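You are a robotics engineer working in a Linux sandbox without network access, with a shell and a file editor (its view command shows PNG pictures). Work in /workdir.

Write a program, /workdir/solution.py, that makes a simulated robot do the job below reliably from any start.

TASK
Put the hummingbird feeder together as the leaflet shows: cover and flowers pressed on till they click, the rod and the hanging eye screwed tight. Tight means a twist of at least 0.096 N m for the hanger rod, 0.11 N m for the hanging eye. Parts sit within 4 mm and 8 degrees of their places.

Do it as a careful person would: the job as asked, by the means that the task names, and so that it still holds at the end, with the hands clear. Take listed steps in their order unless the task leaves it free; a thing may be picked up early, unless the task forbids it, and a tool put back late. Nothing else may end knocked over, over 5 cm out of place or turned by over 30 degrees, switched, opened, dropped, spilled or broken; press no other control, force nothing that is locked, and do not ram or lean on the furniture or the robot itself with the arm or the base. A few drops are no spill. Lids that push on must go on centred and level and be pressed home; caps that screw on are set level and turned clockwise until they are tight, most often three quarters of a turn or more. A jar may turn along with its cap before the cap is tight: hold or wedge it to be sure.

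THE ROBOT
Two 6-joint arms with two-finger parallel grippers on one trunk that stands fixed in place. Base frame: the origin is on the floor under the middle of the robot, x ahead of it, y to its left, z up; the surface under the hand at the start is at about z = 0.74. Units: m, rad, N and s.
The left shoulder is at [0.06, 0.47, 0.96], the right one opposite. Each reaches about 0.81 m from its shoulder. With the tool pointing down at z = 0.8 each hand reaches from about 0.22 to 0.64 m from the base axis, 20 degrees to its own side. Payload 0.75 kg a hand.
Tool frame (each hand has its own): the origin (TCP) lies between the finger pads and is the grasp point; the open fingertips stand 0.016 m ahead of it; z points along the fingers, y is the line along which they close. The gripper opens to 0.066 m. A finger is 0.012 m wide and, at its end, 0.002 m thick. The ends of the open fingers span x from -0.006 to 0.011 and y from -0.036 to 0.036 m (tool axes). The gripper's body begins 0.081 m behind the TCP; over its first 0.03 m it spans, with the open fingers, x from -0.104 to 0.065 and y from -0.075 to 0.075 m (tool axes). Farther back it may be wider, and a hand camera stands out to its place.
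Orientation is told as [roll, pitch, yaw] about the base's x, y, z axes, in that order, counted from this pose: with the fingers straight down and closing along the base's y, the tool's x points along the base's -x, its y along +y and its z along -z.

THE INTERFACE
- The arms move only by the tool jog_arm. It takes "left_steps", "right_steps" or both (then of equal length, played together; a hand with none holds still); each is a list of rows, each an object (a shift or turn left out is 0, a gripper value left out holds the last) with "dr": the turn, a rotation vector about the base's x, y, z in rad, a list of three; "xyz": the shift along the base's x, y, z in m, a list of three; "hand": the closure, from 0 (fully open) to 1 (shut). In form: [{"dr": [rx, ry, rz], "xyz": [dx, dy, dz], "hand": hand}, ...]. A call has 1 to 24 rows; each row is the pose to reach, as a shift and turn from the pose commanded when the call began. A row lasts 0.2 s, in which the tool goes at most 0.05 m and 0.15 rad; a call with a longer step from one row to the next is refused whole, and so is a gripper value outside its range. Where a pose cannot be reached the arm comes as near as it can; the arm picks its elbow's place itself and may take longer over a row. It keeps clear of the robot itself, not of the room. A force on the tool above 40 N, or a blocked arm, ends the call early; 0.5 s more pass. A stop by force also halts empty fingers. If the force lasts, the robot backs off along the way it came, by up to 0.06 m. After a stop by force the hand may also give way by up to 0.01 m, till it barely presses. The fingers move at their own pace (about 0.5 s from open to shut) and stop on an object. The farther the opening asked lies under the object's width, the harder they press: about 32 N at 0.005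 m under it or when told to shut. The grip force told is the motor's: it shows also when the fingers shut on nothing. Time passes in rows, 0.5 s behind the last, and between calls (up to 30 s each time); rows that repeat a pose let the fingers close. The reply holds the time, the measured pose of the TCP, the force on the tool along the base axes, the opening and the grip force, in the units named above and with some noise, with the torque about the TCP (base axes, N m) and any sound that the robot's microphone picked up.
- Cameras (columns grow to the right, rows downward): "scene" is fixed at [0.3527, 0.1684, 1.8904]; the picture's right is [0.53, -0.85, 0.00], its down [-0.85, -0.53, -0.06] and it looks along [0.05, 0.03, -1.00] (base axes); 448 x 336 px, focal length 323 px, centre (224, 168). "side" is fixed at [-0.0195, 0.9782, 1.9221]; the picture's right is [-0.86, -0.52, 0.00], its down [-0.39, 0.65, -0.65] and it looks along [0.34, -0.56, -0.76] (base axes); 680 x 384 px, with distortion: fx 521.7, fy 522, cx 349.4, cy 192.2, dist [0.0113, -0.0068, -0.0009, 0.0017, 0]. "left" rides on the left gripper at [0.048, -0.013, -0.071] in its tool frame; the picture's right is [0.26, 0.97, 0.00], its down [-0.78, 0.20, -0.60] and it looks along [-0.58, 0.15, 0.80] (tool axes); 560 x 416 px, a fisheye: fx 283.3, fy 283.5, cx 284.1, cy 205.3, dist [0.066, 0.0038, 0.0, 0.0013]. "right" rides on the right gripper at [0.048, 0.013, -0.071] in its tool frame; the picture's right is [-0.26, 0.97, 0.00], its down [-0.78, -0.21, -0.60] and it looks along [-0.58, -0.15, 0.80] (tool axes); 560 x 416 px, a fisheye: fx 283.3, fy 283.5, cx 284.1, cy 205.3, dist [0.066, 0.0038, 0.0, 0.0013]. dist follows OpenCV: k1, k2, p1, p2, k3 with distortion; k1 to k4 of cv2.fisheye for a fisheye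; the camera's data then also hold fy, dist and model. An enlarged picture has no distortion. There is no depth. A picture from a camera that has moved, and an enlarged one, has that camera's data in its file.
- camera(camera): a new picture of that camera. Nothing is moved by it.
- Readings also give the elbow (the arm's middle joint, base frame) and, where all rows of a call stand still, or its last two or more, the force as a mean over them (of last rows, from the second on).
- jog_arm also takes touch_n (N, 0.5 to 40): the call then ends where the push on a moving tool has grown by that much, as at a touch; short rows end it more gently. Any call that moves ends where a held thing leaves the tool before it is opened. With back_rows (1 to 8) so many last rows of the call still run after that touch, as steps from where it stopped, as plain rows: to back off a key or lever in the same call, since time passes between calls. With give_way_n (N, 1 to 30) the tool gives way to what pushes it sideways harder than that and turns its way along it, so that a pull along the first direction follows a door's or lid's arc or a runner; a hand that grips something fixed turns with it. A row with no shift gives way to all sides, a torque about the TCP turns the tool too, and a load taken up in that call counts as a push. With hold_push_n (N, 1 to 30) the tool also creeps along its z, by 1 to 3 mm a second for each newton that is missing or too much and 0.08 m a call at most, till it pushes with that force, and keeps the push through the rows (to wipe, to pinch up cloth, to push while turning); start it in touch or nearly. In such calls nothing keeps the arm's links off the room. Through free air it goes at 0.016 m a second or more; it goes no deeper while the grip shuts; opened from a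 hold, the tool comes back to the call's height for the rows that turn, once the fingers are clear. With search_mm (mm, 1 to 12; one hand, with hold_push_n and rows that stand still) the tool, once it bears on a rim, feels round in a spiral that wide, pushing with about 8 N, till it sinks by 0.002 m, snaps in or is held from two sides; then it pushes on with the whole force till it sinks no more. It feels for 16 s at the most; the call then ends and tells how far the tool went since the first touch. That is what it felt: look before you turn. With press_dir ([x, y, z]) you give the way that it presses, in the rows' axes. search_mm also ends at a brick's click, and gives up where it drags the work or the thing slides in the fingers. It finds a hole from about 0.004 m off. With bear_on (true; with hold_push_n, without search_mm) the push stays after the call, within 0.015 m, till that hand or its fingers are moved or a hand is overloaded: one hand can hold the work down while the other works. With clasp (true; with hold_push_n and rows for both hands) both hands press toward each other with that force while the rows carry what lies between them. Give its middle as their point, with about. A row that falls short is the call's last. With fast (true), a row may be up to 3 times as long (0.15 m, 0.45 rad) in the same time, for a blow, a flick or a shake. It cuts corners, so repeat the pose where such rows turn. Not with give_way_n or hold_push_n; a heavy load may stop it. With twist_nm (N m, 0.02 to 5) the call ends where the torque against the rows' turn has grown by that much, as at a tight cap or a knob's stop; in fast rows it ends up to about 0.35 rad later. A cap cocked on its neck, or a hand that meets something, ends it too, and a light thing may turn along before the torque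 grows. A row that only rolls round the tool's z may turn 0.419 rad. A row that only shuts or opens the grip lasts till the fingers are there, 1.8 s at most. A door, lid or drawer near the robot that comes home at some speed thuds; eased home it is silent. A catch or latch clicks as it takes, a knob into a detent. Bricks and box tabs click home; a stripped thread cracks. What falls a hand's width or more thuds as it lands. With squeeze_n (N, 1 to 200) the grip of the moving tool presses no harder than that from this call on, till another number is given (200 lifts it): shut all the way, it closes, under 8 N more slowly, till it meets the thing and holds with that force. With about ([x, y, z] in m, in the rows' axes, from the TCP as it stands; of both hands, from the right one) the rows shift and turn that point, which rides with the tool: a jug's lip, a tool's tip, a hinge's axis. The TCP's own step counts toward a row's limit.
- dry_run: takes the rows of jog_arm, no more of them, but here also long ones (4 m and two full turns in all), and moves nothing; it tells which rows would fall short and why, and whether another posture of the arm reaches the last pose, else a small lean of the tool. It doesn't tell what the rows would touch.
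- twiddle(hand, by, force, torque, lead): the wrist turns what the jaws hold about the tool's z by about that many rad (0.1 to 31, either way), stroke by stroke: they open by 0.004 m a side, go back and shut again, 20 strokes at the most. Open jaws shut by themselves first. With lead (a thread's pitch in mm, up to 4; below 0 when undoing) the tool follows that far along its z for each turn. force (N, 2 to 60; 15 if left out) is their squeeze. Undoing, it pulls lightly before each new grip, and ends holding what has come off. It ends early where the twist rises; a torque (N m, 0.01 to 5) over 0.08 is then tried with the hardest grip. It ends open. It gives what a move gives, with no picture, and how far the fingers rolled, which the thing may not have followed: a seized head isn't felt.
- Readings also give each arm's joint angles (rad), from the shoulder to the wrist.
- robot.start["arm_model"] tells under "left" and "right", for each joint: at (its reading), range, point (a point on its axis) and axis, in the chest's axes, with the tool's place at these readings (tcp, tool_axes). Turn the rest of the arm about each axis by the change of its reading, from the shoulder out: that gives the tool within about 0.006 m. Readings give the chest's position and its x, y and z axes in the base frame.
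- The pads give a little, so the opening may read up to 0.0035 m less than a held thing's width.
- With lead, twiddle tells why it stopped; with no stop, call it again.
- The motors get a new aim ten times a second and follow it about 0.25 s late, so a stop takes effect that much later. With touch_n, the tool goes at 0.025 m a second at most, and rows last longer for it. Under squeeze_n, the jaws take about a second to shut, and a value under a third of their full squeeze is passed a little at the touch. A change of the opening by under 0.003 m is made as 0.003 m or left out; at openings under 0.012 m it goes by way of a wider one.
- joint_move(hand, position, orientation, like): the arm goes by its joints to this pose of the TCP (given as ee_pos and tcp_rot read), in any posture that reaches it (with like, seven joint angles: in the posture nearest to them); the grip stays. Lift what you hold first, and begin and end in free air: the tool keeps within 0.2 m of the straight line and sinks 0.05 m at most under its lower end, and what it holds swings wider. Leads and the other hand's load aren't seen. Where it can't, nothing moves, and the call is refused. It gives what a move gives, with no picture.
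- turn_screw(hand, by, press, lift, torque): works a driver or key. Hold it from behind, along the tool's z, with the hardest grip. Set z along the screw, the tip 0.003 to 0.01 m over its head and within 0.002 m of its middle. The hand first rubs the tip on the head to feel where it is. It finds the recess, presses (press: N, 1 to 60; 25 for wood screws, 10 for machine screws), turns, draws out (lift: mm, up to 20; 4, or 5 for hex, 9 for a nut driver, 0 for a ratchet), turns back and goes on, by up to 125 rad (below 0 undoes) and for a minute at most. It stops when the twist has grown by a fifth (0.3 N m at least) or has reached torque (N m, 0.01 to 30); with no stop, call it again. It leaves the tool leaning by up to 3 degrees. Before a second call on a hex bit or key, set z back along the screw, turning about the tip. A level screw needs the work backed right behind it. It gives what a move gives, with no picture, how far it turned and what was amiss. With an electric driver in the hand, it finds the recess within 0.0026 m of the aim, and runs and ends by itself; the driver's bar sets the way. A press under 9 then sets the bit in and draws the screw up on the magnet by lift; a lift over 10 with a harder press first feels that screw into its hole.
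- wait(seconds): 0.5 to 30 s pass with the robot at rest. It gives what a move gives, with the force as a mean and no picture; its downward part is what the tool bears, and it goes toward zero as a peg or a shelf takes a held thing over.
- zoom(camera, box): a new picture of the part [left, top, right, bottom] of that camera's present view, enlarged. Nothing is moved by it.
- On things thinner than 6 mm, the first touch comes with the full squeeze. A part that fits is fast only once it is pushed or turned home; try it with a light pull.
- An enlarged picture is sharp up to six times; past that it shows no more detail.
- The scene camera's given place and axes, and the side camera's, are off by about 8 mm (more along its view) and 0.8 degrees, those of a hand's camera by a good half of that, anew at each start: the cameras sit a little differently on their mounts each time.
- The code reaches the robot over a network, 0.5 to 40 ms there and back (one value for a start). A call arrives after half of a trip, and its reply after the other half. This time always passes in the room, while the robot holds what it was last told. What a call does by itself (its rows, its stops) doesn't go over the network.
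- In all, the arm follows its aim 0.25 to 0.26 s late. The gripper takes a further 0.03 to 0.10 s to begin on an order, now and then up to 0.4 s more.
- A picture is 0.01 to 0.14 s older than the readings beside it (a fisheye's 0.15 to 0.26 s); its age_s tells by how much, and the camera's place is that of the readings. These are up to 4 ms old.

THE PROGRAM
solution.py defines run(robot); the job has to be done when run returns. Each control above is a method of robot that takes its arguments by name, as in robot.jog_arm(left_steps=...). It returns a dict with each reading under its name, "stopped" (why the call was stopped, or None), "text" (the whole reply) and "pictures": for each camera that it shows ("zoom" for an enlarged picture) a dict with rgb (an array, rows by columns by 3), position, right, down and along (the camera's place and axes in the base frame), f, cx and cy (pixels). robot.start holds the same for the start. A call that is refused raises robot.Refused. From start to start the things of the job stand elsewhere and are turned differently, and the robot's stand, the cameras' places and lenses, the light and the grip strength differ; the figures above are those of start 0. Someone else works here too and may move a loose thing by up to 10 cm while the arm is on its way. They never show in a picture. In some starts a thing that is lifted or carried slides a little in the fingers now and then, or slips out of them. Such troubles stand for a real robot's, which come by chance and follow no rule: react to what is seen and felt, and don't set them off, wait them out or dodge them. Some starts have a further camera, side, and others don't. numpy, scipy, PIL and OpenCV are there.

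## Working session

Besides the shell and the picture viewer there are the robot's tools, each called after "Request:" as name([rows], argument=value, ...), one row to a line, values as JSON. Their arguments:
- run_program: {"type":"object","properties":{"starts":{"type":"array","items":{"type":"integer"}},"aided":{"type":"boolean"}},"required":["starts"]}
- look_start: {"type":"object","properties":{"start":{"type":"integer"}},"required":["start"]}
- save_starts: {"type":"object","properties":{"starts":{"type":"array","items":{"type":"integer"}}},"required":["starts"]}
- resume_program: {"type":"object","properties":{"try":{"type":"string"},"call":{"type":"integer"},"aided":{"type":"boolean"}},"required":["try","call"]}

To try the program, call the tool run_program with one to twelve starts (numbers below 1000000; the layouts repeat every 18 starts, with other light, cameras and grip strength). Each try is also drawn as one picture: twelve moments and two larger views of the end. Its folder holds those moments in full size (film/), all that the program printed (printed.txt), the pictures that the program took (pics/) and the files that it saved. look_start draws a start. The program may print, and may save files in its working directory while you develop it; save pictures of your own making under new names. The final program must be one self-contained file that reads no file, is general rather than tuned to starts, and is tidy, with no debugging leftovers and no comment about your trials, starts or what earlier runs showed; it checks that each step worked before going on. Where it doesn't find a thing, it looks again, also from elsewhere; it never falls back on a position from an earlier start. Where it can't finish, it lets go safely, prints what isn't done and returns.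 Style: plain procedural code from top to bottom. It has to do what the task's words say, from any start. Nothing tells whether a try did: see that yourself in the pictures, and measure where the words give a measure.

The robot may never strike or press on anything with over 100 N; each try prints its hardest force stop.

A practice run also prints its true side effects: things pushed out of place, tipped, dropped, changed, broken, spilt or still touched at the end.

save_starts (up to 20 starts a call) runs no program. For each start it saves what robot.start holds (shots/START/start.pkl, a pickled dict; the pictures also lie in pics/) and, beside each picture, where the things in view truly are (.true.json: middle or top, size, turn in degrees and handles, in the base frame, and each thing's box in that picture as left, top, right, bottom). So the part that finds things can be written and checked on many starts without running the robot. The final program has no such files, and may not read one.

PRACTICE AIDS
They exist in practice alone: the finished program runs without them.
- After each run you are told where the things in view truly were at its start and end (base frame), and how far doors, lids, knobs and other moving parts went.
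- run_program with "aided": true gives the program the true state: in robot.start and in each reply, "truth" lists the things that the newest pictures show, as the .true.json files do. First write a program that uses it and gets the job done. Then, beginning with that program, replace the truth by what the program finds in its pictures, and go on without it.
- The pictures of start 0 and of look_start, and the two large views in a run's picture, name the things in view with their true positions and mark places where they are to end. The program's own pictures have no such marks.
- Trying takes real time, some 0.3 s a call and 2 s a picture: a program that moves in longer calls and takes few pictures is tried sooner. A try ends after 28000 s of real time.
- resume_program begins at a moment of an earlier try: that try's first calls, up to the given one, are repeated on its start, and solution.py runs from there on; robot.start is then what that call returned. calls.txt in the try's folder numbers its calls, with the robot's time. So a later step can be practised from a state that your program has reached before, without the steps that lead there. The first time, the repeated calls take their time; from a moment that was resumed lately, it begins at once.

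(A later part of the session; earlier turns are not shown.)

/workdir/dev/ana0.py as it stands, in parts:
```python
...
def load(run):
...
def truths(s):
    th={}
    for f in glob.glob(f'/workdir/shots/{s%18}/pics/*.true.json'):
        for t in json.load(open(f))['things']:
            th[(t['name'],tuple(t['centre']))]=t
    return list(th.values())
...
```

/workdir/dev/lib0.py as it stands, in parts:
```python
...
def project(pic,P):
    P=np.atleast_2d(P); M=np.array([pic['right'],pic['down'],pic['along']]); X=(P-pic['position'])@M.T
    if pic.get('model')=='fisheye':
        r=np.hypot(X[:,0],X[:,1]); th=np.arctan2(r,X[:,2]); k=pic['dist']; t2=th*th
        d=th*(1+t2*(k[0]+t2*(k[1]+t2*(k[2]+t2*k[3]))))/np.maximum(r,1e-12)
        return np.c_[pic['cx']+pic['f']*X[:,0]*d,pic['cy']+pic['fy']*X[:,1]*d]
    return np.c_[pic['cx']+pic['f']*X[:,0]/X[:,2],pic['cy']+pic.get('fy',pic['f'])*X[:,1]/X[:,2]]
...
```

View /workdir/start0/pics/000_scene.png

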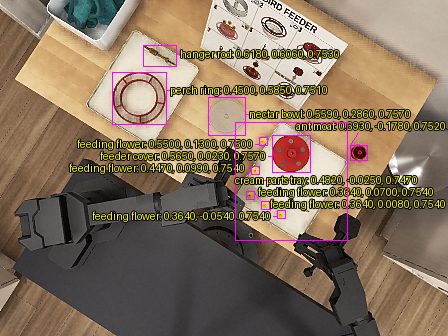

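View /workdir/start0/pics/000_side.png

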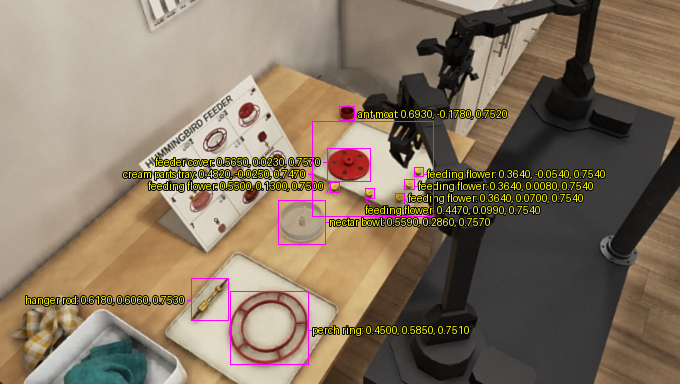

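```bash
cd /workdir/dev; cat > lay.py <<'E'
from ana0 import *
L=np.array([.06,.47]);R=np.array([.06,-.47])
for s in range(18):
    T=truths(s); out=[]
    for t in sorted(T,key=lambda t:t['name']):
        n=t['name'].split()[-1]; c=np.array(t['centre'])
        out.append(f"{n}({c[0]:.2f},{c[1]:.2f})[{np.linalg.norm(c[:2]-L):.2f}/{np.linalg.norm(c[:2]-R):.2f}]")
    print(s,' '.join(out))
print(truths(0))
E
python3 lay.py; cat ana6.py | head -30; python3 -c "
import pickle;s=pickle.load(open('/workdir/shots/0/start.pkl','rb'));print(s.keys());print(s['arm_model']);print(s['text'][:1500])"; nproc; free -g
```

```text
0 moat(0.69,-0.18)[0.91/0.70] tray(0.48,-0.03)[0.65/0.61] cover(0.56,0.02)[0.67/0.71] flower(0.36,0.07)[0.50/0.62] flower(0.36,0.01)[0.55/0.57] flower(0.36,-0.05)[0.61/0.52] flower(0.45,0.10)[0.54/0.69] flower(0.55,0.13)[0.60/0.77] rod(0.62,0.61)[0.57/1.21] eye(0.42,-0.12)[0.69/0.51] bowl(0.56,0.29)[0.53/0.91] ring(0.45,0.58)[0.41/1.12]
1 moat(0.66,-0.16)[0.87/0.67] tray(0.52,-0.09)[0.72/0.60] cover(0.59,-0.02)[0.72/0.69] flower(0.40,-0.00)[0.58/0.58] flower(0.40,-0.06)[0.63/0.53] flower(0.40,-0.12)[0.69/0.49] flower(0.46,0.10)[0.55/0.69] flower(0.48,-0.07)[0.69/0.58] rod(0.66,0.51)[0.60/1.15] eye(0.46,-0.18)[0.77/0.49] bowl(0.55,0.22)[0.55/0.84] ring(0.49,0.48)[0.43/1.05]
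2 moat(0.57,-0.30)[0.92/0.54] tray(0.48,-0.12)[0.73/0.55] cover(0.54,-0.10)[0.74/0.60] flower(0.36,-0.03)[0.59/0.53] flower(0.36,-0.09)[0.64/0.49] flower(0.36,-0.15)[0.69/0.44] flower(0.64,0.03)[0.73/0.76] flower(0.49,0.04)[0.61/0.66] rod(0.61,0.49)[0.55/1.10] eye(0.42,-0.22)[0.78/0.44] bowl(0.56,0.17)[0.58/0.82] ring(0.44,0.47)[0.38/1.01]
3 moat(0.59,-0.13)[0.80/0.63] tray(0.48,-0.08)[0.69/0.57] tray(0.47,0.53)[0.42/1.08] cover(0.55,0.00)[0.68/0.68] flower(0.35,0.00)[0.55/0.55] flower(0.35,-0.06)[0.61/0.51] flower(0.36,-0.12)[0.66/0.46] flower(0.40,0.04)[0.55/0.61] flower(0.41,-0.02)[0.60/0.57] rod(0.60,0.55)[0.54/1.16] eye(0.43,-0.17)[0.74/0.47] bowl(0.46,0.25)[0.45/0.82] ring(0.43,0.52)[0.38/1.06]
4 moat(0.59,-0.12)[0.79/0.64] tray(0.46,-0.05)[0.66/0.58] cover(0.54,0.02)[0.66/0.69] flower(0.34,0.04)[0.52/0.58] flower(0.34,-0.03)[0.57/0.53] flower(0.35,-0.09)[0.63/0.48] flower(0.40,0.05)[0.55/0.62] flower(0.40,0.13)[0.48/0.69] rod(0.63,0.56)[0.58/1.18] eye(0.41,-0.15)[0.71/0.48] bowl(0.49,0.29)[0.47/0.87] ring(0.46,0.54)[0.41/1.08]
5 moat(0.57,-0.27)[0.90/0.55] tray(0.48,-0.20)[0.79/0.50] cover(0.55,-0.16)[0.80/0.58] flower(0.36,-0.10)[0.65/0.48] flower(0.37,-0.17)[0.71/0.43] flower(0.37,-0.23)[0.76/0.39] flower(0.39,-0.02)[0.59/0.56] flower(0.43,-0.12)[0.70/0.51] rod(0.62,0.42)[0.56/1.05] eye(0.42,-0.29)[0.84/0.41] bowl(0.50,0.11)[0.57/0.73] ring(0.45,0.40)[0.40/0.96]
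6 moat(0.64,-0.24)[0.91/0.62] tray(0.53,-0.13)[0.77/0.58] tray(0.53,0.42)[0.47/1.00] cover(0.59,-0.11)[0.78/0.65] flower(0.41,-0.05)[0.63/0.54] flower(0.41,-0.11)[0.68/0.50] flower(0.42,-0.17)[0.74/0.47] flower(0.61,0.06)[0.69/0.76] flower(0.53,0.03)[0.65/0.69] rod(0.65,0.41)[0.60/1.07] eye(0.48,-0.23)[0.82/0.49] bowl(0.49,0.15)[0.54/0.75] ring(0.48,0.41)[0.43/0.98] tub(0.71,0.79)[0.72/1.41] t-shirt(0.71,0.80)[0.72/1.42]
7 moat(0.55,-0.21)[0.83/0.55] tray(0.49,-0.13)[0.74/0.55] cover(0.56,-0.07)[0.73/0.64] flower(0.37,-0.04)[0.60/0.52] flower(0.37,-0.11)[0.66/0.48] flower(0.37,-0.17)[0.71/0.43] flower(0.42,-0.16)[0.72/0.47] flower(0.40,0.02)[0.56/0.60] rod(0.62,0.48)[0.56/1.10] eye(0.44,-0.23)[0.79/0.45] bowl(0.53,0.18)[0.55/0.80] ring(0.45,0.48)[0.39/1.02]
8 moat(0.64,-0.19)[0.87/0.64] tray(0.54,-0.09)[0.74/0.61] cover(0.61,-0.06)[0.76/0.69] flower(0.43,0.01)[0.59/0.61] flower(0.42,-0.05)[0.64/0.56] flower(0.42,-0.11)[0.69/0.51] flower(0.48,-0.11)[0.71/0.55] flower(0.57,0.10)[0.64/0.77] rod(0.66,0.57)[0.61/1.20] eye(0.48,-0.18)[0.77/0.51] bowl(0.60,0.23)[0.59/0.89] ring(0.49,0.53)[0.44/1.09]
9 moat(0.54,-0.25)[0.86/0.53] tray(0.48,-0.07)[0.69/0.58] cover(0.57,-0.02)[0.70/0.68] flower(0.36,0.02)[0.54/0.58] flower(0.36,-0.04)[0.60/0.52] flower(0.36,-0.10)[0.65/0.48] flower(0.51,0.11)[0.57/0.73] flower(0.43,-0.02)[0.61/0.59] rod(0.59,0.56)[0.54/1.16] eye(0.42,-0.17)[0.73/0.47] bowl(0.53,0.24)[0.52/0.85] ring(0.43,0.53)[0.37/1.07]
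10 moat(0.67,-0.22)[0.92/0.66] tray(0.53,-0.15)[0.78/0.57] cover(0.59,-0.10)[0.78/0.65] flower(0.40,-0.07)[0.64/0.52] flower(0.41,-0.13)[0.70/0.48] flower(0.42,-0.20)[0.75/0.45] flower(0.45,0.04)[0.58/0.64] flower(0.45,-0.07)[0.67/0.56] rod(0.65,0.49)[0.59/1.13] eye(0.48,-0.25)[0.83/0.48] bowl(0.54,0.15)[0.57/0.78] ring(0.48,0.46)[0.42/1.02]
11 moat(0.60,-0.24)[0.90/0.59] tray(0.53,-0.15)[0.78/0.57] cover(0.60,-0.09)[0.78/0.66] flower(0.42,-0.05)[0.63/0.55] flower(0.42,-0.11)[0.68/0.50] flower(0.41,-0.18)[0.74/0.46] flower(0.50,0.03)[0.62/0.67] flower(0.48,-0.15)[0.75/0.53] rod(0.67,0.48)[0.61/1.13] eye(0.47,-0.24)[0.82/0.47] bowl(0.51,0.20)[0.52/0.81] ring(0.50,0.47)[0.44/1.03]
12 moat(0.62,-0.28)[0.93/0.59] tray(0.52,-0.19)[0.81/0.54] cover(0.59,-0.15)[0.82/0.62] flower(0.40,-0.10)[0.66/0.51] flower(0.41,-0.16)[0.72/0.46] flower(0.41,-0.22)[0.77/0.43] flower(0.56,-0.01)[0.70/0.68] flower(0.45,-0.01)[0.62/0.60] rod(0.65,0.42)[0.59/1.06] eye(0.47,-0.28)[0.85/0.45] bowl(0.53,0.12)[0.59/0.75] ring(0.48,0.40)[0.42/0.97]
13 moat(0.59,-0.15)[0.82/0.62] tray(0.53,-0.07)[0.72/0.62] cover(0.60,-0.04)[0.74/0.69] flower(0.41,0.02)[0.57/0.60] flower(0.41,-0.04)[0.62/0.56] flower(0.41,-0.10)[0.67/0.51] flower(0.49,0.02)[0.63/0.65] flower(0.48,-0.07)[0.68/0.58] rod(0.68,0.50)[0.62/1.15] eye(0.47,-0.17)[0.76/0.51] bowl(0.58,0.23)[0.57/0.87] ring(0.51,0.48)[0.45/1.05]
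14 moat(0.62,-0.20)[0.87/0.62] tray(0.49,-0.14)[0.75/0.54] cover(0.57,-0.07)[0.74/0.64] flower(0.36,-0.05)[0.61/0.51] flower(0.37,-0.12)[0.66/0.47] flower(0.37,-0.18)[0.72/0.43] flower(0.40,0.06)[0.54/0.63] flower(0.44,-0.02)[0.62/0.59] rod(0.61,0.50)[0.55/1.12] eye(0.43,-0.24)[0.80/0.44] bowl(0.44,0.23)[0.45/0.79] ring(0.44,0.49)[0.38/1.03]
15 moat(0.61,-0.23)[0.89/0.60] tray(0.52,-0.14)[0.76/0.56] cover(0.60,-0.07)[0.76/0.67] flower(0.40,-0.04)[0.61/0.55] flower(0.40,-0.10)[0.67/0.50] flower(0.40,-0.17)[0.72/0.45] flower(0.60,0.05)[0.68/0.75] flower(0.49,-0.08)[0.70/0.58] rod(0.66,0.49)[0.60/1.14] eye(0.45,-0.23)[0.80/0.46] bowl(0.62,0.18)[0.63/0.86] ring(0.49,0.47)[0.43/1.04]
16 moat(0.65,-0.20)[0.89/0.65] tray(0.54,-0.09)[0.74/0.61] cover(0.59,-0.07)[0.76/0.66] flower(0.42,0.00)[0.59/0.59] flower(0.42,-0.06)[0.64/0.55] flower(0.42,-0.12)[0.69/0.50] flower(0.64,0.08)[0.70/0.80] flower(0.47,0.09)[0.56/0.69] rod(0.65,0.56)[0.60/1.18] eye(0.48,-0.18)[0.77/0.51] bowl(0.52,0.30)[0.49/0.90] ring(0.48,0.54)[0.43/1.09]
17 moat(0.57,-0.24)[0.87/0.56] tray(0.43,-0.06)[0.65/0.56] cover(0.51,-0.02)[0.66/0.63] flower(0.32,0.05)[0.50/0.58] flower(0.32,-0.02)[0.55/0.52] flower(0.31,-0.08)[0.60/0.47] flower(0.38,0.06)[0.52/0.62] flower(0.38,-0.05)[0.61/0.53] rod(0.53,0.57)[0.48/1.15] eye(0.37,-0.14)[0.69/0.45] bowl(0.53,0.24)[0.52/0.85] ring(0.36,0.55)[0.32/1.07]
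[{'name': 'nectar bowl', 'centre': [0.559, 0.286, 0.757], 'size': [0.132, 0.132, 0.034], 'yaw': -135.0, 'tilt': 0, 'foot_top_z': [0.74, 0.774], 'box': [271, 199, 348, 268]}, {'name': 'perch ring', 'centre': [0.45, 0.585, 0.751], 'size': [0.187, 0.188, 0.014], 'yaw': -90.0, 'tilt': 0, 'foot_top_z': [0.744, 0.758], 'box': [439, 181, 513, 263]}, {'name': 'ant moat', 'centre': [0.693, -0.178, 0.752], 'size': [0.05, 0.05, 0.024], 'yaw': 27.0, 'tilt': 0, 'foot_top_z': [0.74, 0.764]}, {'name': 'feeder cover', 'centre': [0.565, 0.023, 0.757], 'size': [0.132, 0.132, 0.027], 'yaw': -94.0, 'tilt': 0, 'foot_top_z': [0.744, 0.771], 'box': [172, 184, 198, 230]}, {'name': 'feeding flower', 'centre': [0.364, 0.07, 0.754], 'size': [0.027, 0.027, 0.021], 'yaw': -90.0, 'tilt': 0, 'foot_top_z': [0.744, 0.765], 'box': [192, 77, 215, 100]}, {'name': 'feeding flower', 'centre': [0.364, 0.008, 0.754], 'size': [0.027, 0.027, 0.021], 'yaw': -90.0, 'tilt': 0, 'foot_top_z': [0.744, 0.765], 'box': [147, 66, 171, 90]}, {'name': 'feeding flower', 'centre': [0.364, -0.054, 0.754], 'size': [0.027, 0.027, 0.021], 'yaw': -90.0, 'tilt': 0, 'foot_top_z': [0.744, 0.765], 'box': [107, 57, 132, 82]}, {'name': 'feeding flower', 'centre': [0.447, 0.099, 0.754], 'size': [0.027, 0.027, 0.021], 'yaw': -168.0, 'tilt': 0, 'foot_top_z': [0.744, 0.765], 'box': [204, 140, 223, 160]}, {'name': 'feeding flower', 'centre': [0.55, 0.13, 0.75], 'size': [0.027, 0.027, 0.021], 'yaw': 11.0, 'tilt': 0, 'foot_top_z': [0.74, 0.761], 'box': [212, 200, 229, 219]}, {'name': 'hanger rod', 'centre': [0.618, 0.606, 0.753], 'size': [0.018, 0.018, 0.135], 'yaw': -180.0, 'tilt': 90, 'foot_top_z': [0.743, 0.763]}, {'name': 'hanging eye', 'centre': [0.422, -0.117, 0.765], 'size': [0.032, 0.018, 0.042], 'yaw': -90.0, 'tilt': 0, 'foot_top_z':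 [0.744, 0.786], 'box': [65, 92, 93, 110]}, {'name': 'cream parts tray', 'centre': [0.482, -0.025, 0.747], 'size': [0.28, 0.33, 0.014], 'yaw': -90.0, 'tilt': 0, 'foot_top_z': [0.74, 0.754], 'box': [40, -2, 247, 247]}]
from kin import *
def ik(model,T,q):
    q=np.array(q,float)
    for _ in range(8):
        ax,pt,Ts,tool=chain(model,q)
        e=np.r_[Rot.from_matrix(T[:3,:3]@tool[:3,:3].T).as_rotvec(),T[:3,3]-tool[:3,3]]
        J=np.array([tw(a,p,tool[:3,3]) for a,p in zip(ax,pt)]).T
        q[J6]+=np.linalg.solve(J,e)
    return q[J6]
def readT(r,h): return frame(Rot.from_euler('xyz',r[h+'_tcp_rot']).as_matrix()@R0,r[h+'_ee_pos'])
def lags(run,h):
    log=pickle.load(open(run+'/log.pkl','rb')); st=log[0][2]; model=st['arm_model'][h]
    cmd=readT(st,h); out=[]; qp=np.array(st[h+'_joint angles'])[J6]
    for name,k,r in log[1:]:
        if name=='jog_arm' and h+'_steps' in k:
            row=k[h+'_steps'][-1]; cmd=frame(rot(row.get('dr',[0,0,0]))@cmd[:3,:3],cmd[:3,3]+row.get('xyz',[0,0,0]))
        elif name!='wait': continue
        q=ik(model,readT(r,h),r[h+'_joint angles']); qc=ik(model,cmd,r[h+'_joint angles'])
        out.append(dict(q=q,lag=qc-q,dq=q-qp,cmd=cmd,T=readT(r,h),F=r[h+'_force'],M=r[h+'_moment'],t=r['t'])); qp=q
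    return out
if __name__=='__main__':
    L=lags(sys.argv[1],'left')
    for i,d in enumerate(L[:44]+L[83:87]): print(i,np.round(1000*(d['T'][:3,3]-L[0]['T'][:3,3]),1),np.round(1000*d['lag']).astype(int),np.round(1000*d['dq']).astype(int),d['F'])
dict_keys(['stopped', 'text', 't', 'left_ee_pos', 'left_tcp_rot', 'left_force', 'left_moment', 'left_finger_gap', 'left_gripper_force', 'left_joint angles', 'left_elbow', 'right_ee_pos', 'right_tcp_rot', 'right_force', 'right_moment', 'right_finger_gap', 'right_gripper_force', 'right_joint angles', 'right_elbow', 'chest position', 'chest axes', 'pictures', 'arm_model'])
{'left': {'at': [0.87389, 0.10873, 0.0, 1.44758, 0.00122, 1.59628, 0.87127], 'range': [[-3.05433, 3.05433], [-1.81514, 1.22173], [0.0, 0.0], [0.03491, 3.10669], [-3.05433, 3.05433], [-1.8326, 2.19911], [-3.05433, 3.05433]], 'point': [[0.06, 0.47, -0.0481], [0.06, 0.47, 0.0], [0.06, 0.47, 0.0], [0.1189, 0.3996, 0.2918], [0.2473, 0.2463, 0.2946], [0.3115, 0.1696, 0.2961], [0.3106, 0.1704, 0.1913]], 'axis': [[0.0, 0.0, -1.0], [0.7668, 0.6419, 0.0], [0.0, 0.0, 0.0], [0.7668, 0.6419, 0.0], [-0.6418, 0.7667, -0.0144], [0.7668, 0.6419, -0.0013], [0.0081, -0.0077, 0.9999]], 'slides': [False, False, False, False, False, False, False], 'tcp': [0.3099, 0.1711, 0.0963], 'tool_axes': [[-1.0, 0.0018, 0.0073], [0.0018, 1.0, 0.0077], [-0.0073, 0.0077, -0.9999]]}, 'right': {'at': [0.89972, 0.26442, 0.0, 1.36014, -0.00017, 1.53135, 0.89902], 'range': [[-3.05433, 3.05433], [-1.81514, 1.22173], [0.0, 0.0], [0.03491, 3.10669], [-3.05433, 3.05433], [-1.8326, 2.19911], [-3.05433, 3.05433]], 'point': [[0.06, -0.47, -0.048], [0.06, -0.47, 0.0], [0.06, -0.47, 0.0], [0.1445, -0.3636, 0.274], [0.2687, -0.2072, 0.2633], [0.3308, -0.129, 0.2579], [0.3298, -0.1302, 0.1532]], 'axis': [[0.0, 0.0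, 1.0], [-0.7832, 0.6218, 0.0], [0.0, 0.0, 0.0], [-0.7832, 0.6218, 0.0], [0.6209, 0.782, -0.0537], [-0.7832, 0.6218, -0.0002], [-0.0088, -0.0114, -0.9999]], 'slides': [False, False, False, False, False, False, False], 'tcp': [0.3291, -0.1313, 0.0582], 'tool_axes': [[-1.0, 0.0001, 0.008], [0.0001, 0.9999, -0.0114], [-0.008, -0.0114, -0.9999]]}}
t: 0.0
left_ee_pos: [0.3098, 0.1711, 1.0564]
left_tcp_rot: [0.007, 0.007, -0.002]
left_force: [-0.2, 0.1, -0.8]
left_moment: [0.02, 0.03, 0.01]
left_finger_gap: 0.0659
left_gripper_force: 0.1
left_joint angles: [0.874, 0.108, 0.0, 1.447, 0.002, 1.597, 0.871]
left_elbow: [0.119, 0.3999, 1.2519]
right_ee_pos: [0.3291, -0.1315, 1.0184]
right_tcp_rot: [-0.012, 0.009, 0.0]
right_force: [0.4, 0.9, 1.0]
right_moment: [0.01, -0.01, 0.03]
right_finger_gap: 0.0659
right_gripper_force: 0.1
right_joint angles: [0.901, 0.264, 0.0, 1.36, 0.0, 1.531, 0.899]
right_elbow: [0.1441, -0.364, 1.2338]
chest position: [0.0001, 0.0, 0.96]
chest axes: [[1.0, -0.0004, 0.0], [0.0004, 1.0, 0.0], [0.0, 0.0, 1.0]]
2
               total        used        free      shared  buff/cache   available
Mem:               3           0           3           0           0           3
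Swap:              0           0           0
```

```bash
cd /workdir; cat mont.py; python3 mont.py 4 448 shots/{1,2,3,4,5,6,7,8,9,10,11,12}/pics/000_scene.png; cp pics/m.png pics/m1.png; ls runs/004_start0/pics | tr '\n' ' '; ls runs/011_start0/pics | tr '\n' ' '
```

```text
import sys
from PIL import Image, ImageDraw
def mont(files,out,cols=3,w=480):
    ims=[Image.open(f).convert('RGB') for f in files]
    h=max(int(w*i.size[1]/i.size[0]) for i in ims)
    rows=(len(ims)+cols-1)//cols
    W=Image.new('RGB',(w*cols,h*rows))
    for k,(i,f) in enumerate(zip(ims,files)):
        j=i.resize((w,int(w*i.size[1]/i.size[0])),Image.LANCZOS)
        ImageDraw.Draw(j).text((3,3),f.split('/')[-1],fill=(0,255,0))
        W.paste(j,(w*(k%cols),h*(k//cols)))
    W.save(out)
if __name__=='__main__':
    mont(sys.argv[3:],'/workdir/pics/m.png',int(sys.argv[1]),int(sys.argv[2]))
000_left.json 000_left.png 000_right.json 000_right.png 000_scene.json 000_scene.png 000_side.json 000_side.png 004_left.json 004_left.png 005_zoom.json 005_zoom.png 010_left.json 010_left.png 011_zoom.json 011_zoom.png 017_left.json 017_left.png 018_zoom.json 018_zoom.png 023_left.json 023_left.png 024_zoom.json 024_zoom.png 028_left.json 028_left.png 029_zoom.json 029_zoom.png 035_right.json 035_right.png 036_zoom.json 036_zoom.png 042_right.json 042_right.png 043_zoom.json 043_zoom.png 049_right.json 049_right.png 050_zoom.json 050_zoom.png 055_right.json 055_right.png 056_zoom.json 056_zoom.png 061_right.json 061_right.png 062_zoom.json 062_zoom.png 066_right.json 066_right.png 070_right.json 070_right.png 000_left.json 000_left.png 000_right.json 000_right.png 000_scene.json 000_scene.png 000_side.json 000_side.png 005_left.json 005_left.png 006_zoom.json 006_zoom.png 010_left.json 010_left.png 011_zoom.json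 011_zoom.png 016_left.json 016_left.png 017_zoom.json 017_zoom.png 022_left.json 022_left.png 023_zoom.json 023_zoom.png 028_left.json 028_left.png 029_zoom.json 029_zoom.png 032_left.json 032_left.png 033_zoom.json 033_zoom.png 037_left.json 037_left.png 038_zoom.json 038_zoom.png 042_left.json 042_left.png 043_zoom.json 043_zoom.png 047_left.json 047_left.png 048_zoom.json 048_zoom.png 054_right.json 054_right.png 055_zoom.json 055_zoom.png 060_right.json 060_right.png 061_zoom.json 061_zoom.png 066_right.json 066_right.png 067_zoom.json 067_zoom.png 072_right.json 072_right.png 073_zoom.json 073_zoom.png 078_right.json 078_right.png 079_zoom.json 079_zoom.png 084_right.json 084_right.png 085_zoom.json 085_zoom.png 090_right.json 090_right.png 091_zoom.json 091_zoom.png 094_right.json 094_right.png 095_zoom.json 095_zoom.png 100_right.json 100_right.png 101_zoom.json 101_zoom.png 105_right.json 105_right.png 106_zoom.json 106_zoom.png 109_right.json 109_right.png 110_zoom.json 110_zoom.png 115_right.json 115_right.png 118_right.json 118_right.png 122_right.json 122_right.png 125_right.json 125_right.png 129_left.json 129_left.png 133_left.json 133_left.png 136_left.json 136_left.png 139_left.json 139_left.png 
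```

View /workdir/pics/m1.png

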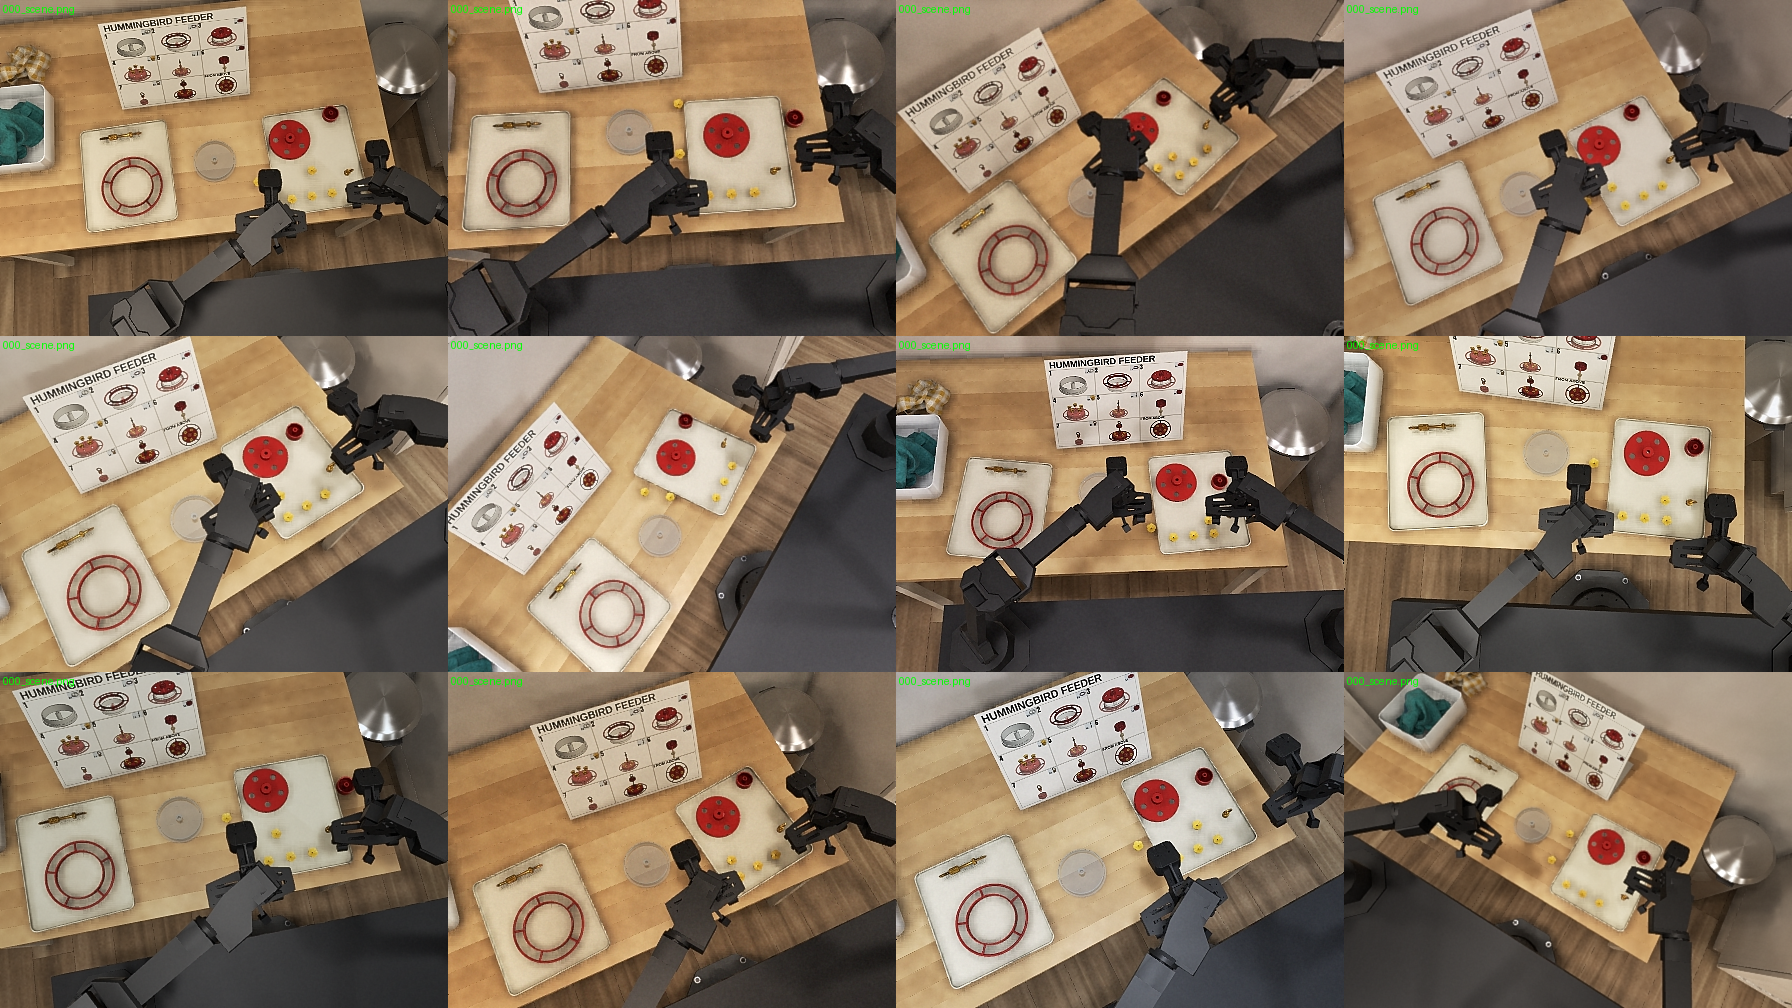

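```bash
cd /workdir; python3 mont.py 4 450 runs/004_start0/pics/{005,011,018,024,029,036,043,050,056,062}_zoom.png runs/011_start0/pics/{115,122}_right.png; cp pics/m.png pics/m1.png; python3 mont.py 3 560 runs/011_start0/pics/{129,133,136,139}_left.png runs/004_start0/pics/{004,010}_left.png; python3 -c "
from PIL import Image; print(Image.open('runs/004_start0/pics/005_zoom.png').size)"; cat runs/004_start0/pics/005_zoom.json
```

```text
(560, 560)
{"position": [0.4576, 0.2726, 0.9256], "right": [-0.2454, 0.9659, -0.0829], "down": [0.5641, 0.2118, 0.7981], "along": [0.7884, 0.1491, -0.5969], "f": 413.4, "cx": 273.3, "cy": 394.5, "age_s": 0.182}
```

View /workdir/pics/m1.png

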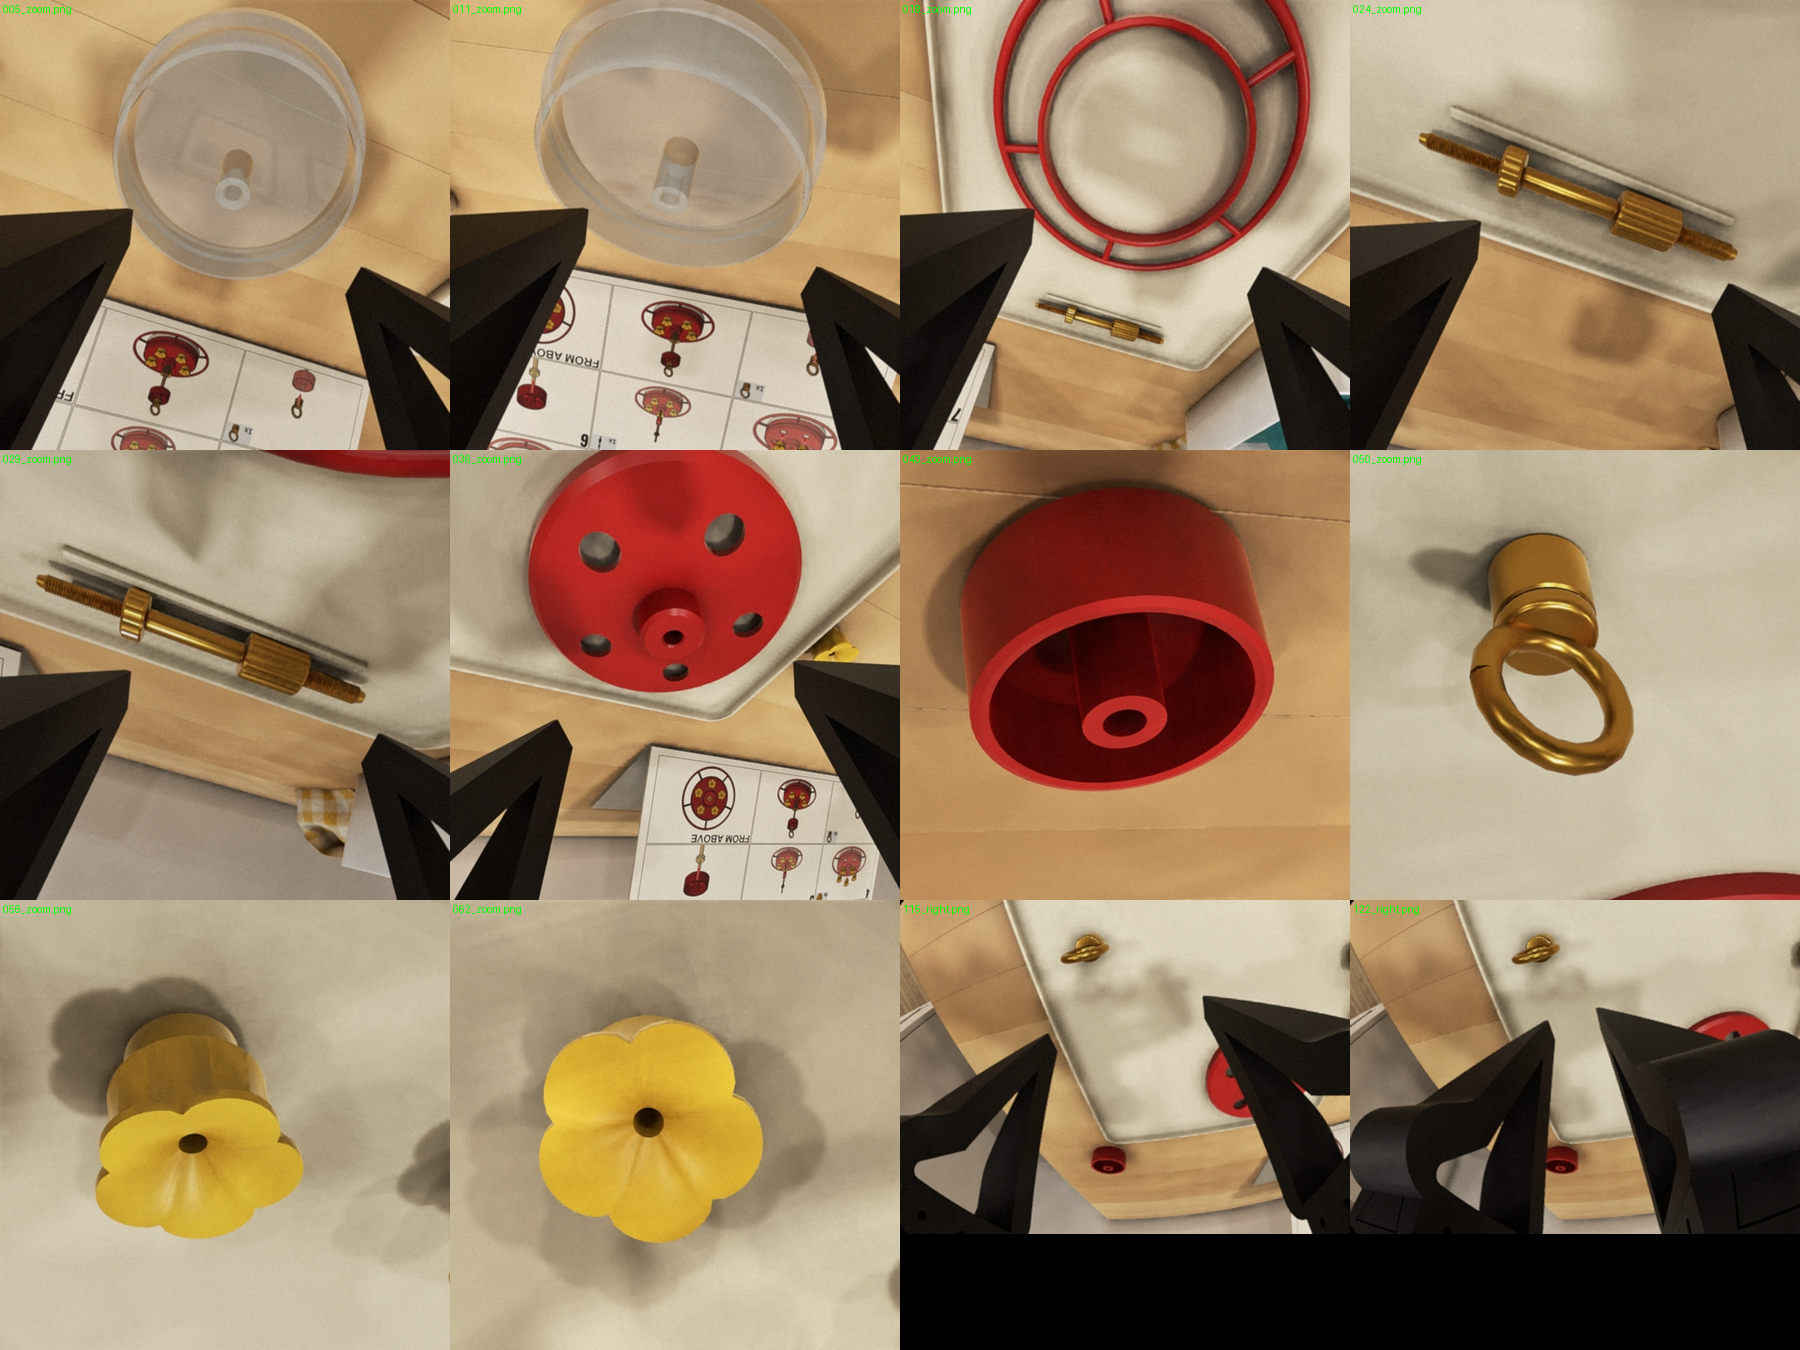

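View /workdir/pics/m.png

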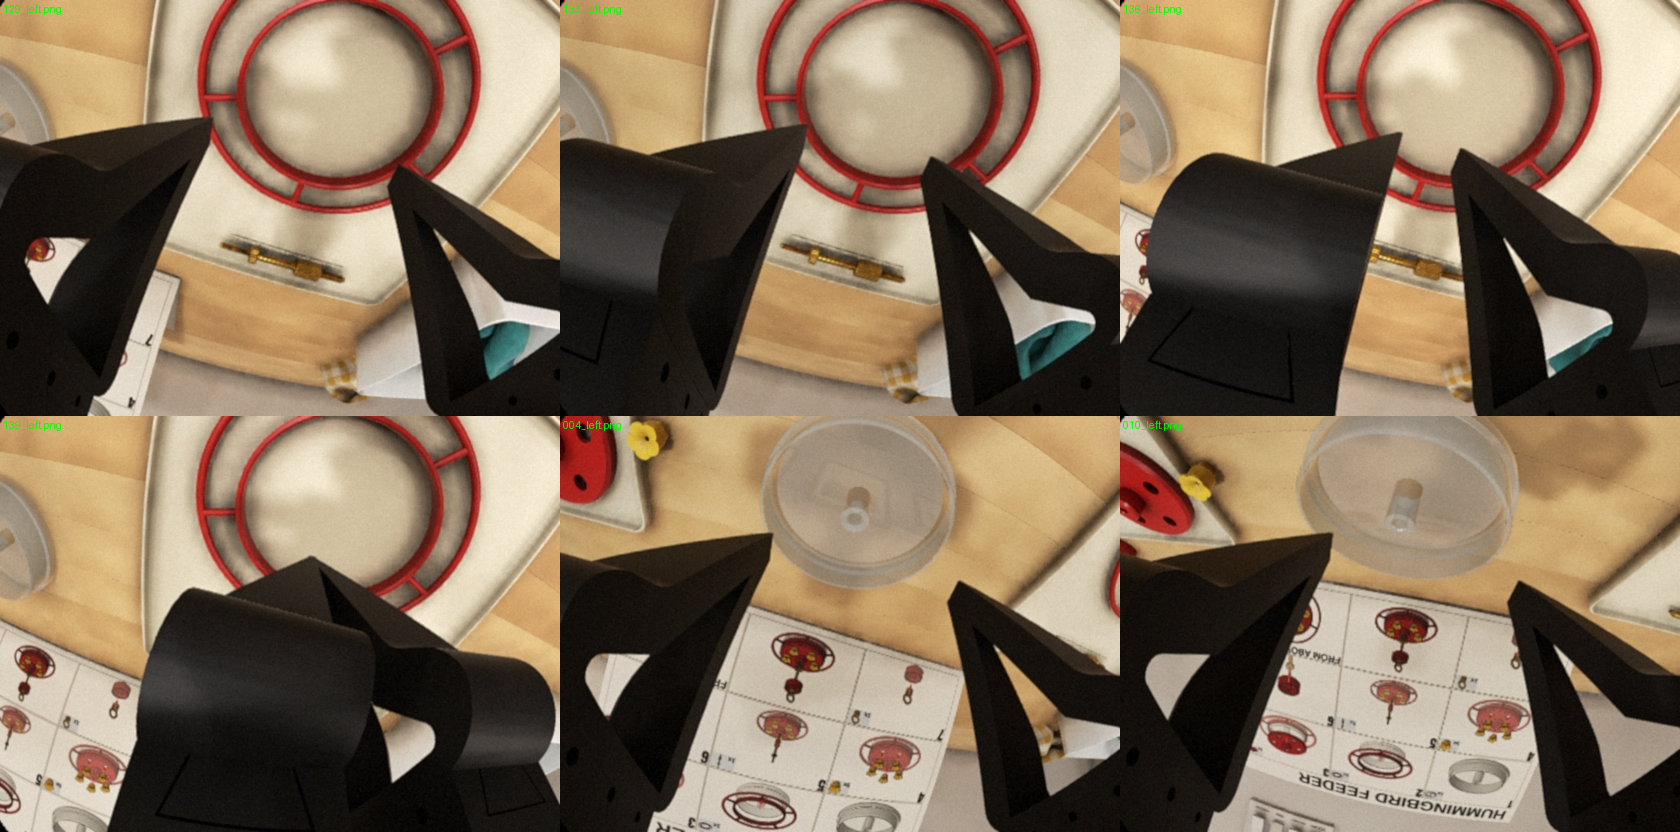

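```bash
cd /workdir/dev; cat > q.py <<'E'
from ana0 import *
for s in range(18):
    st=pickle.load(open(f'../shots/{s}/start.pkl','rb')); p=st['pictures']['scene']; T=truths(s)
    def col(P):
        u=np.round(project(p,np.array(P))[0]).astype(int); return np.median(p['rgb'][u[1]-2:u[1]+3,u[0]-2:u[0]+3].reshape(-1,3),0).astype(int)
    ring=[t for t in T if 'ring' in t['name']][0]['centre']
    print(s,np.round(p['position'],2),np.round(p['along'],2),round(p['f']),p['rgb'].shape[:2],np.round(st['left_ee_pos'],2),np.round(st['right_ee_pos'],2),'side' in st['pictures'],col(ring),st['arm_model']['left']['point'][1],st['pictures']['left']['rgb'].shape[:2],round(st['pictures']['left']['f']))
E
python3 q.py
```

```text
0 [0.35 0.17 1.89] [ 0.05  0.03 -1.  ] 323 (336, 448) [0.31 0.17 1.06] [ 0.33 -0.13  1.02] True [234 224 205] [0.06, 0.47, 0.0] (416, 560) 283
1 [0.13 0.21 2.15] [ 0.26 -0.03 -0.96] 462 (336, 448) [0.27 0.11 1.07] [ 0.32 -0.15  1.03] True [220 204 172] [0.06, 0.47, 0.0] (416, 560) 283
2 [0.14 0.09 1.83] [ 0.28 -0.02 -0.96] 407 (336, 448) [0.28 0.08 1.05] [ 0.35 -0.23  1.05] True [207 189 162] [0.06, 0.47, 0.0] (416, 560) 283
3 [0.1  0.39 1.78] [ 0.33 -0.25 -0.91] 379 (336, 448) [0.37 0.2  1.  ] [ 0.34 -0.1   1.02] True [201 180 150] [0.06, 0.47, 0.0] (416, 560) 283
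4 [0.19 0.28 1.82] [ 0.28 -0.13 -0.95] 388 (336, 448) [0.37 0.2  1.02] [ 0.34 -0.1   1.03] True [200 187 171] [0.06, 0.47, 0.0] (416, 560) 283
5 [0.16 0.21 1.8 ] [ 0.3  -0.18 -0.94] 398 (336, 448) [0.35 0.06 1.  ] [ 0.35 -0.23  1.  ] True [211 200 180] [0.06, 0.47, 0.0] (416, 560) 283
6 [0.32 0.36 1.87] [ 0.18 -0.27 -0.95] 369 (336, 448) [0.35 0.69 0.97] [ 0.37 -0.19  1.01] True [237 227 212] [0.06, 0.47, 0.0] (416, 560) 283
7 [-0.03  0.15  2.1 ] [ 0.35 -0.01 -0.94] 462 (336, 448) [0.33 0.12 1.03] [ 0.32 -0.15  1.03] True [211 198 181] [0.06, 0.47, 0.0] (416, 560) 283
8 [0.35 0.16 1.86] [ 0.11  0.   -0.99] 391 (336, 448) [0.39 0.15 0.98] [ 0.34 -0.11  1.05] True [233 223 200] [0.06, 0.47, 0.0] (416, 560) 283
9 [0.2  0.19 1.86] [ 0.21 -0.04 -0.98] 409 (336, 448) [0.26 0.13 1.08] [ 0.33 -0.13  1.03] True [192 188 170] [0.06, 0.47, 0.0] (416, 560) 283
10 [0.21 0.21 1.82] [ 0.31 -0.14 -0.94] 394 (336, 448) [0.34 0.1  1.  ] [ 0.37 -0.19  1.01] True [211 190 153] [0.06, 0.47, 0.0] (416, 560) 283
11 [0.24 0.22 1.83] [ 0.27 -0.14 -0.95] 400 (336, 448) [0.28 0.09 1.05] [ 0.35 -0.22  1.07] True [224 220 211] [0.06, 0.47, 0.0] (416, 560) 283
12 [ 0.26 -0.18  1.76] [ 0.25  0.15 -0.96] 302 (336, 448) [0.34 0.11 1.04] [ 0.45 -0.31  1.01] True [200 185 154] [0.06, 0.47, 0.0] (416, 560) 283
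13 [0.29 0.03 1.8 ] [ 0.19  0.05 -0.98] 332 (336, 448) [0.33 0.13 1.  ] [ 0.27 -0.11  1.08] True [206 183 151] [0.06, 0.47, 0.0] (416, 560) 283
14 [0.21 0.12 1.82] [ 0.2   0.02 -0.98] 379 (336, 448) [0.34 0.1  0.99] [ 0.31 -0.17  1.05] True [236 204 173] [0.06, 0.47, 0.0] (416, 560) 283
15 [0.25 0.13 1.83] [ 0.21 -0.01 -0.98] 406 (336, 448) [0.27 0.1  1.07] [ 0.36 -0.22  0.98] True [199 190 172] [0.06, 0.47, 0.0] (416, 560) 283
16 [0.31 0.32 1.83] [ 0.19 -0.19 -0.96] 340 (336, 448) [0.36 0.21 1.03] [ 0.33 -0.12  1.01] True [215 206 187] [0.06, 0.47, 0.0] (416, 560) 283
17 [0.53 0.18 2.22] [-0.12 -0.04 -0.99] 462 (336, 448) [0.32 0.14 1.05] [ 0.33 -0.12  1.02] True [223 212 196] [0.06, 0.47, 0.0] (416, 560) 283
```

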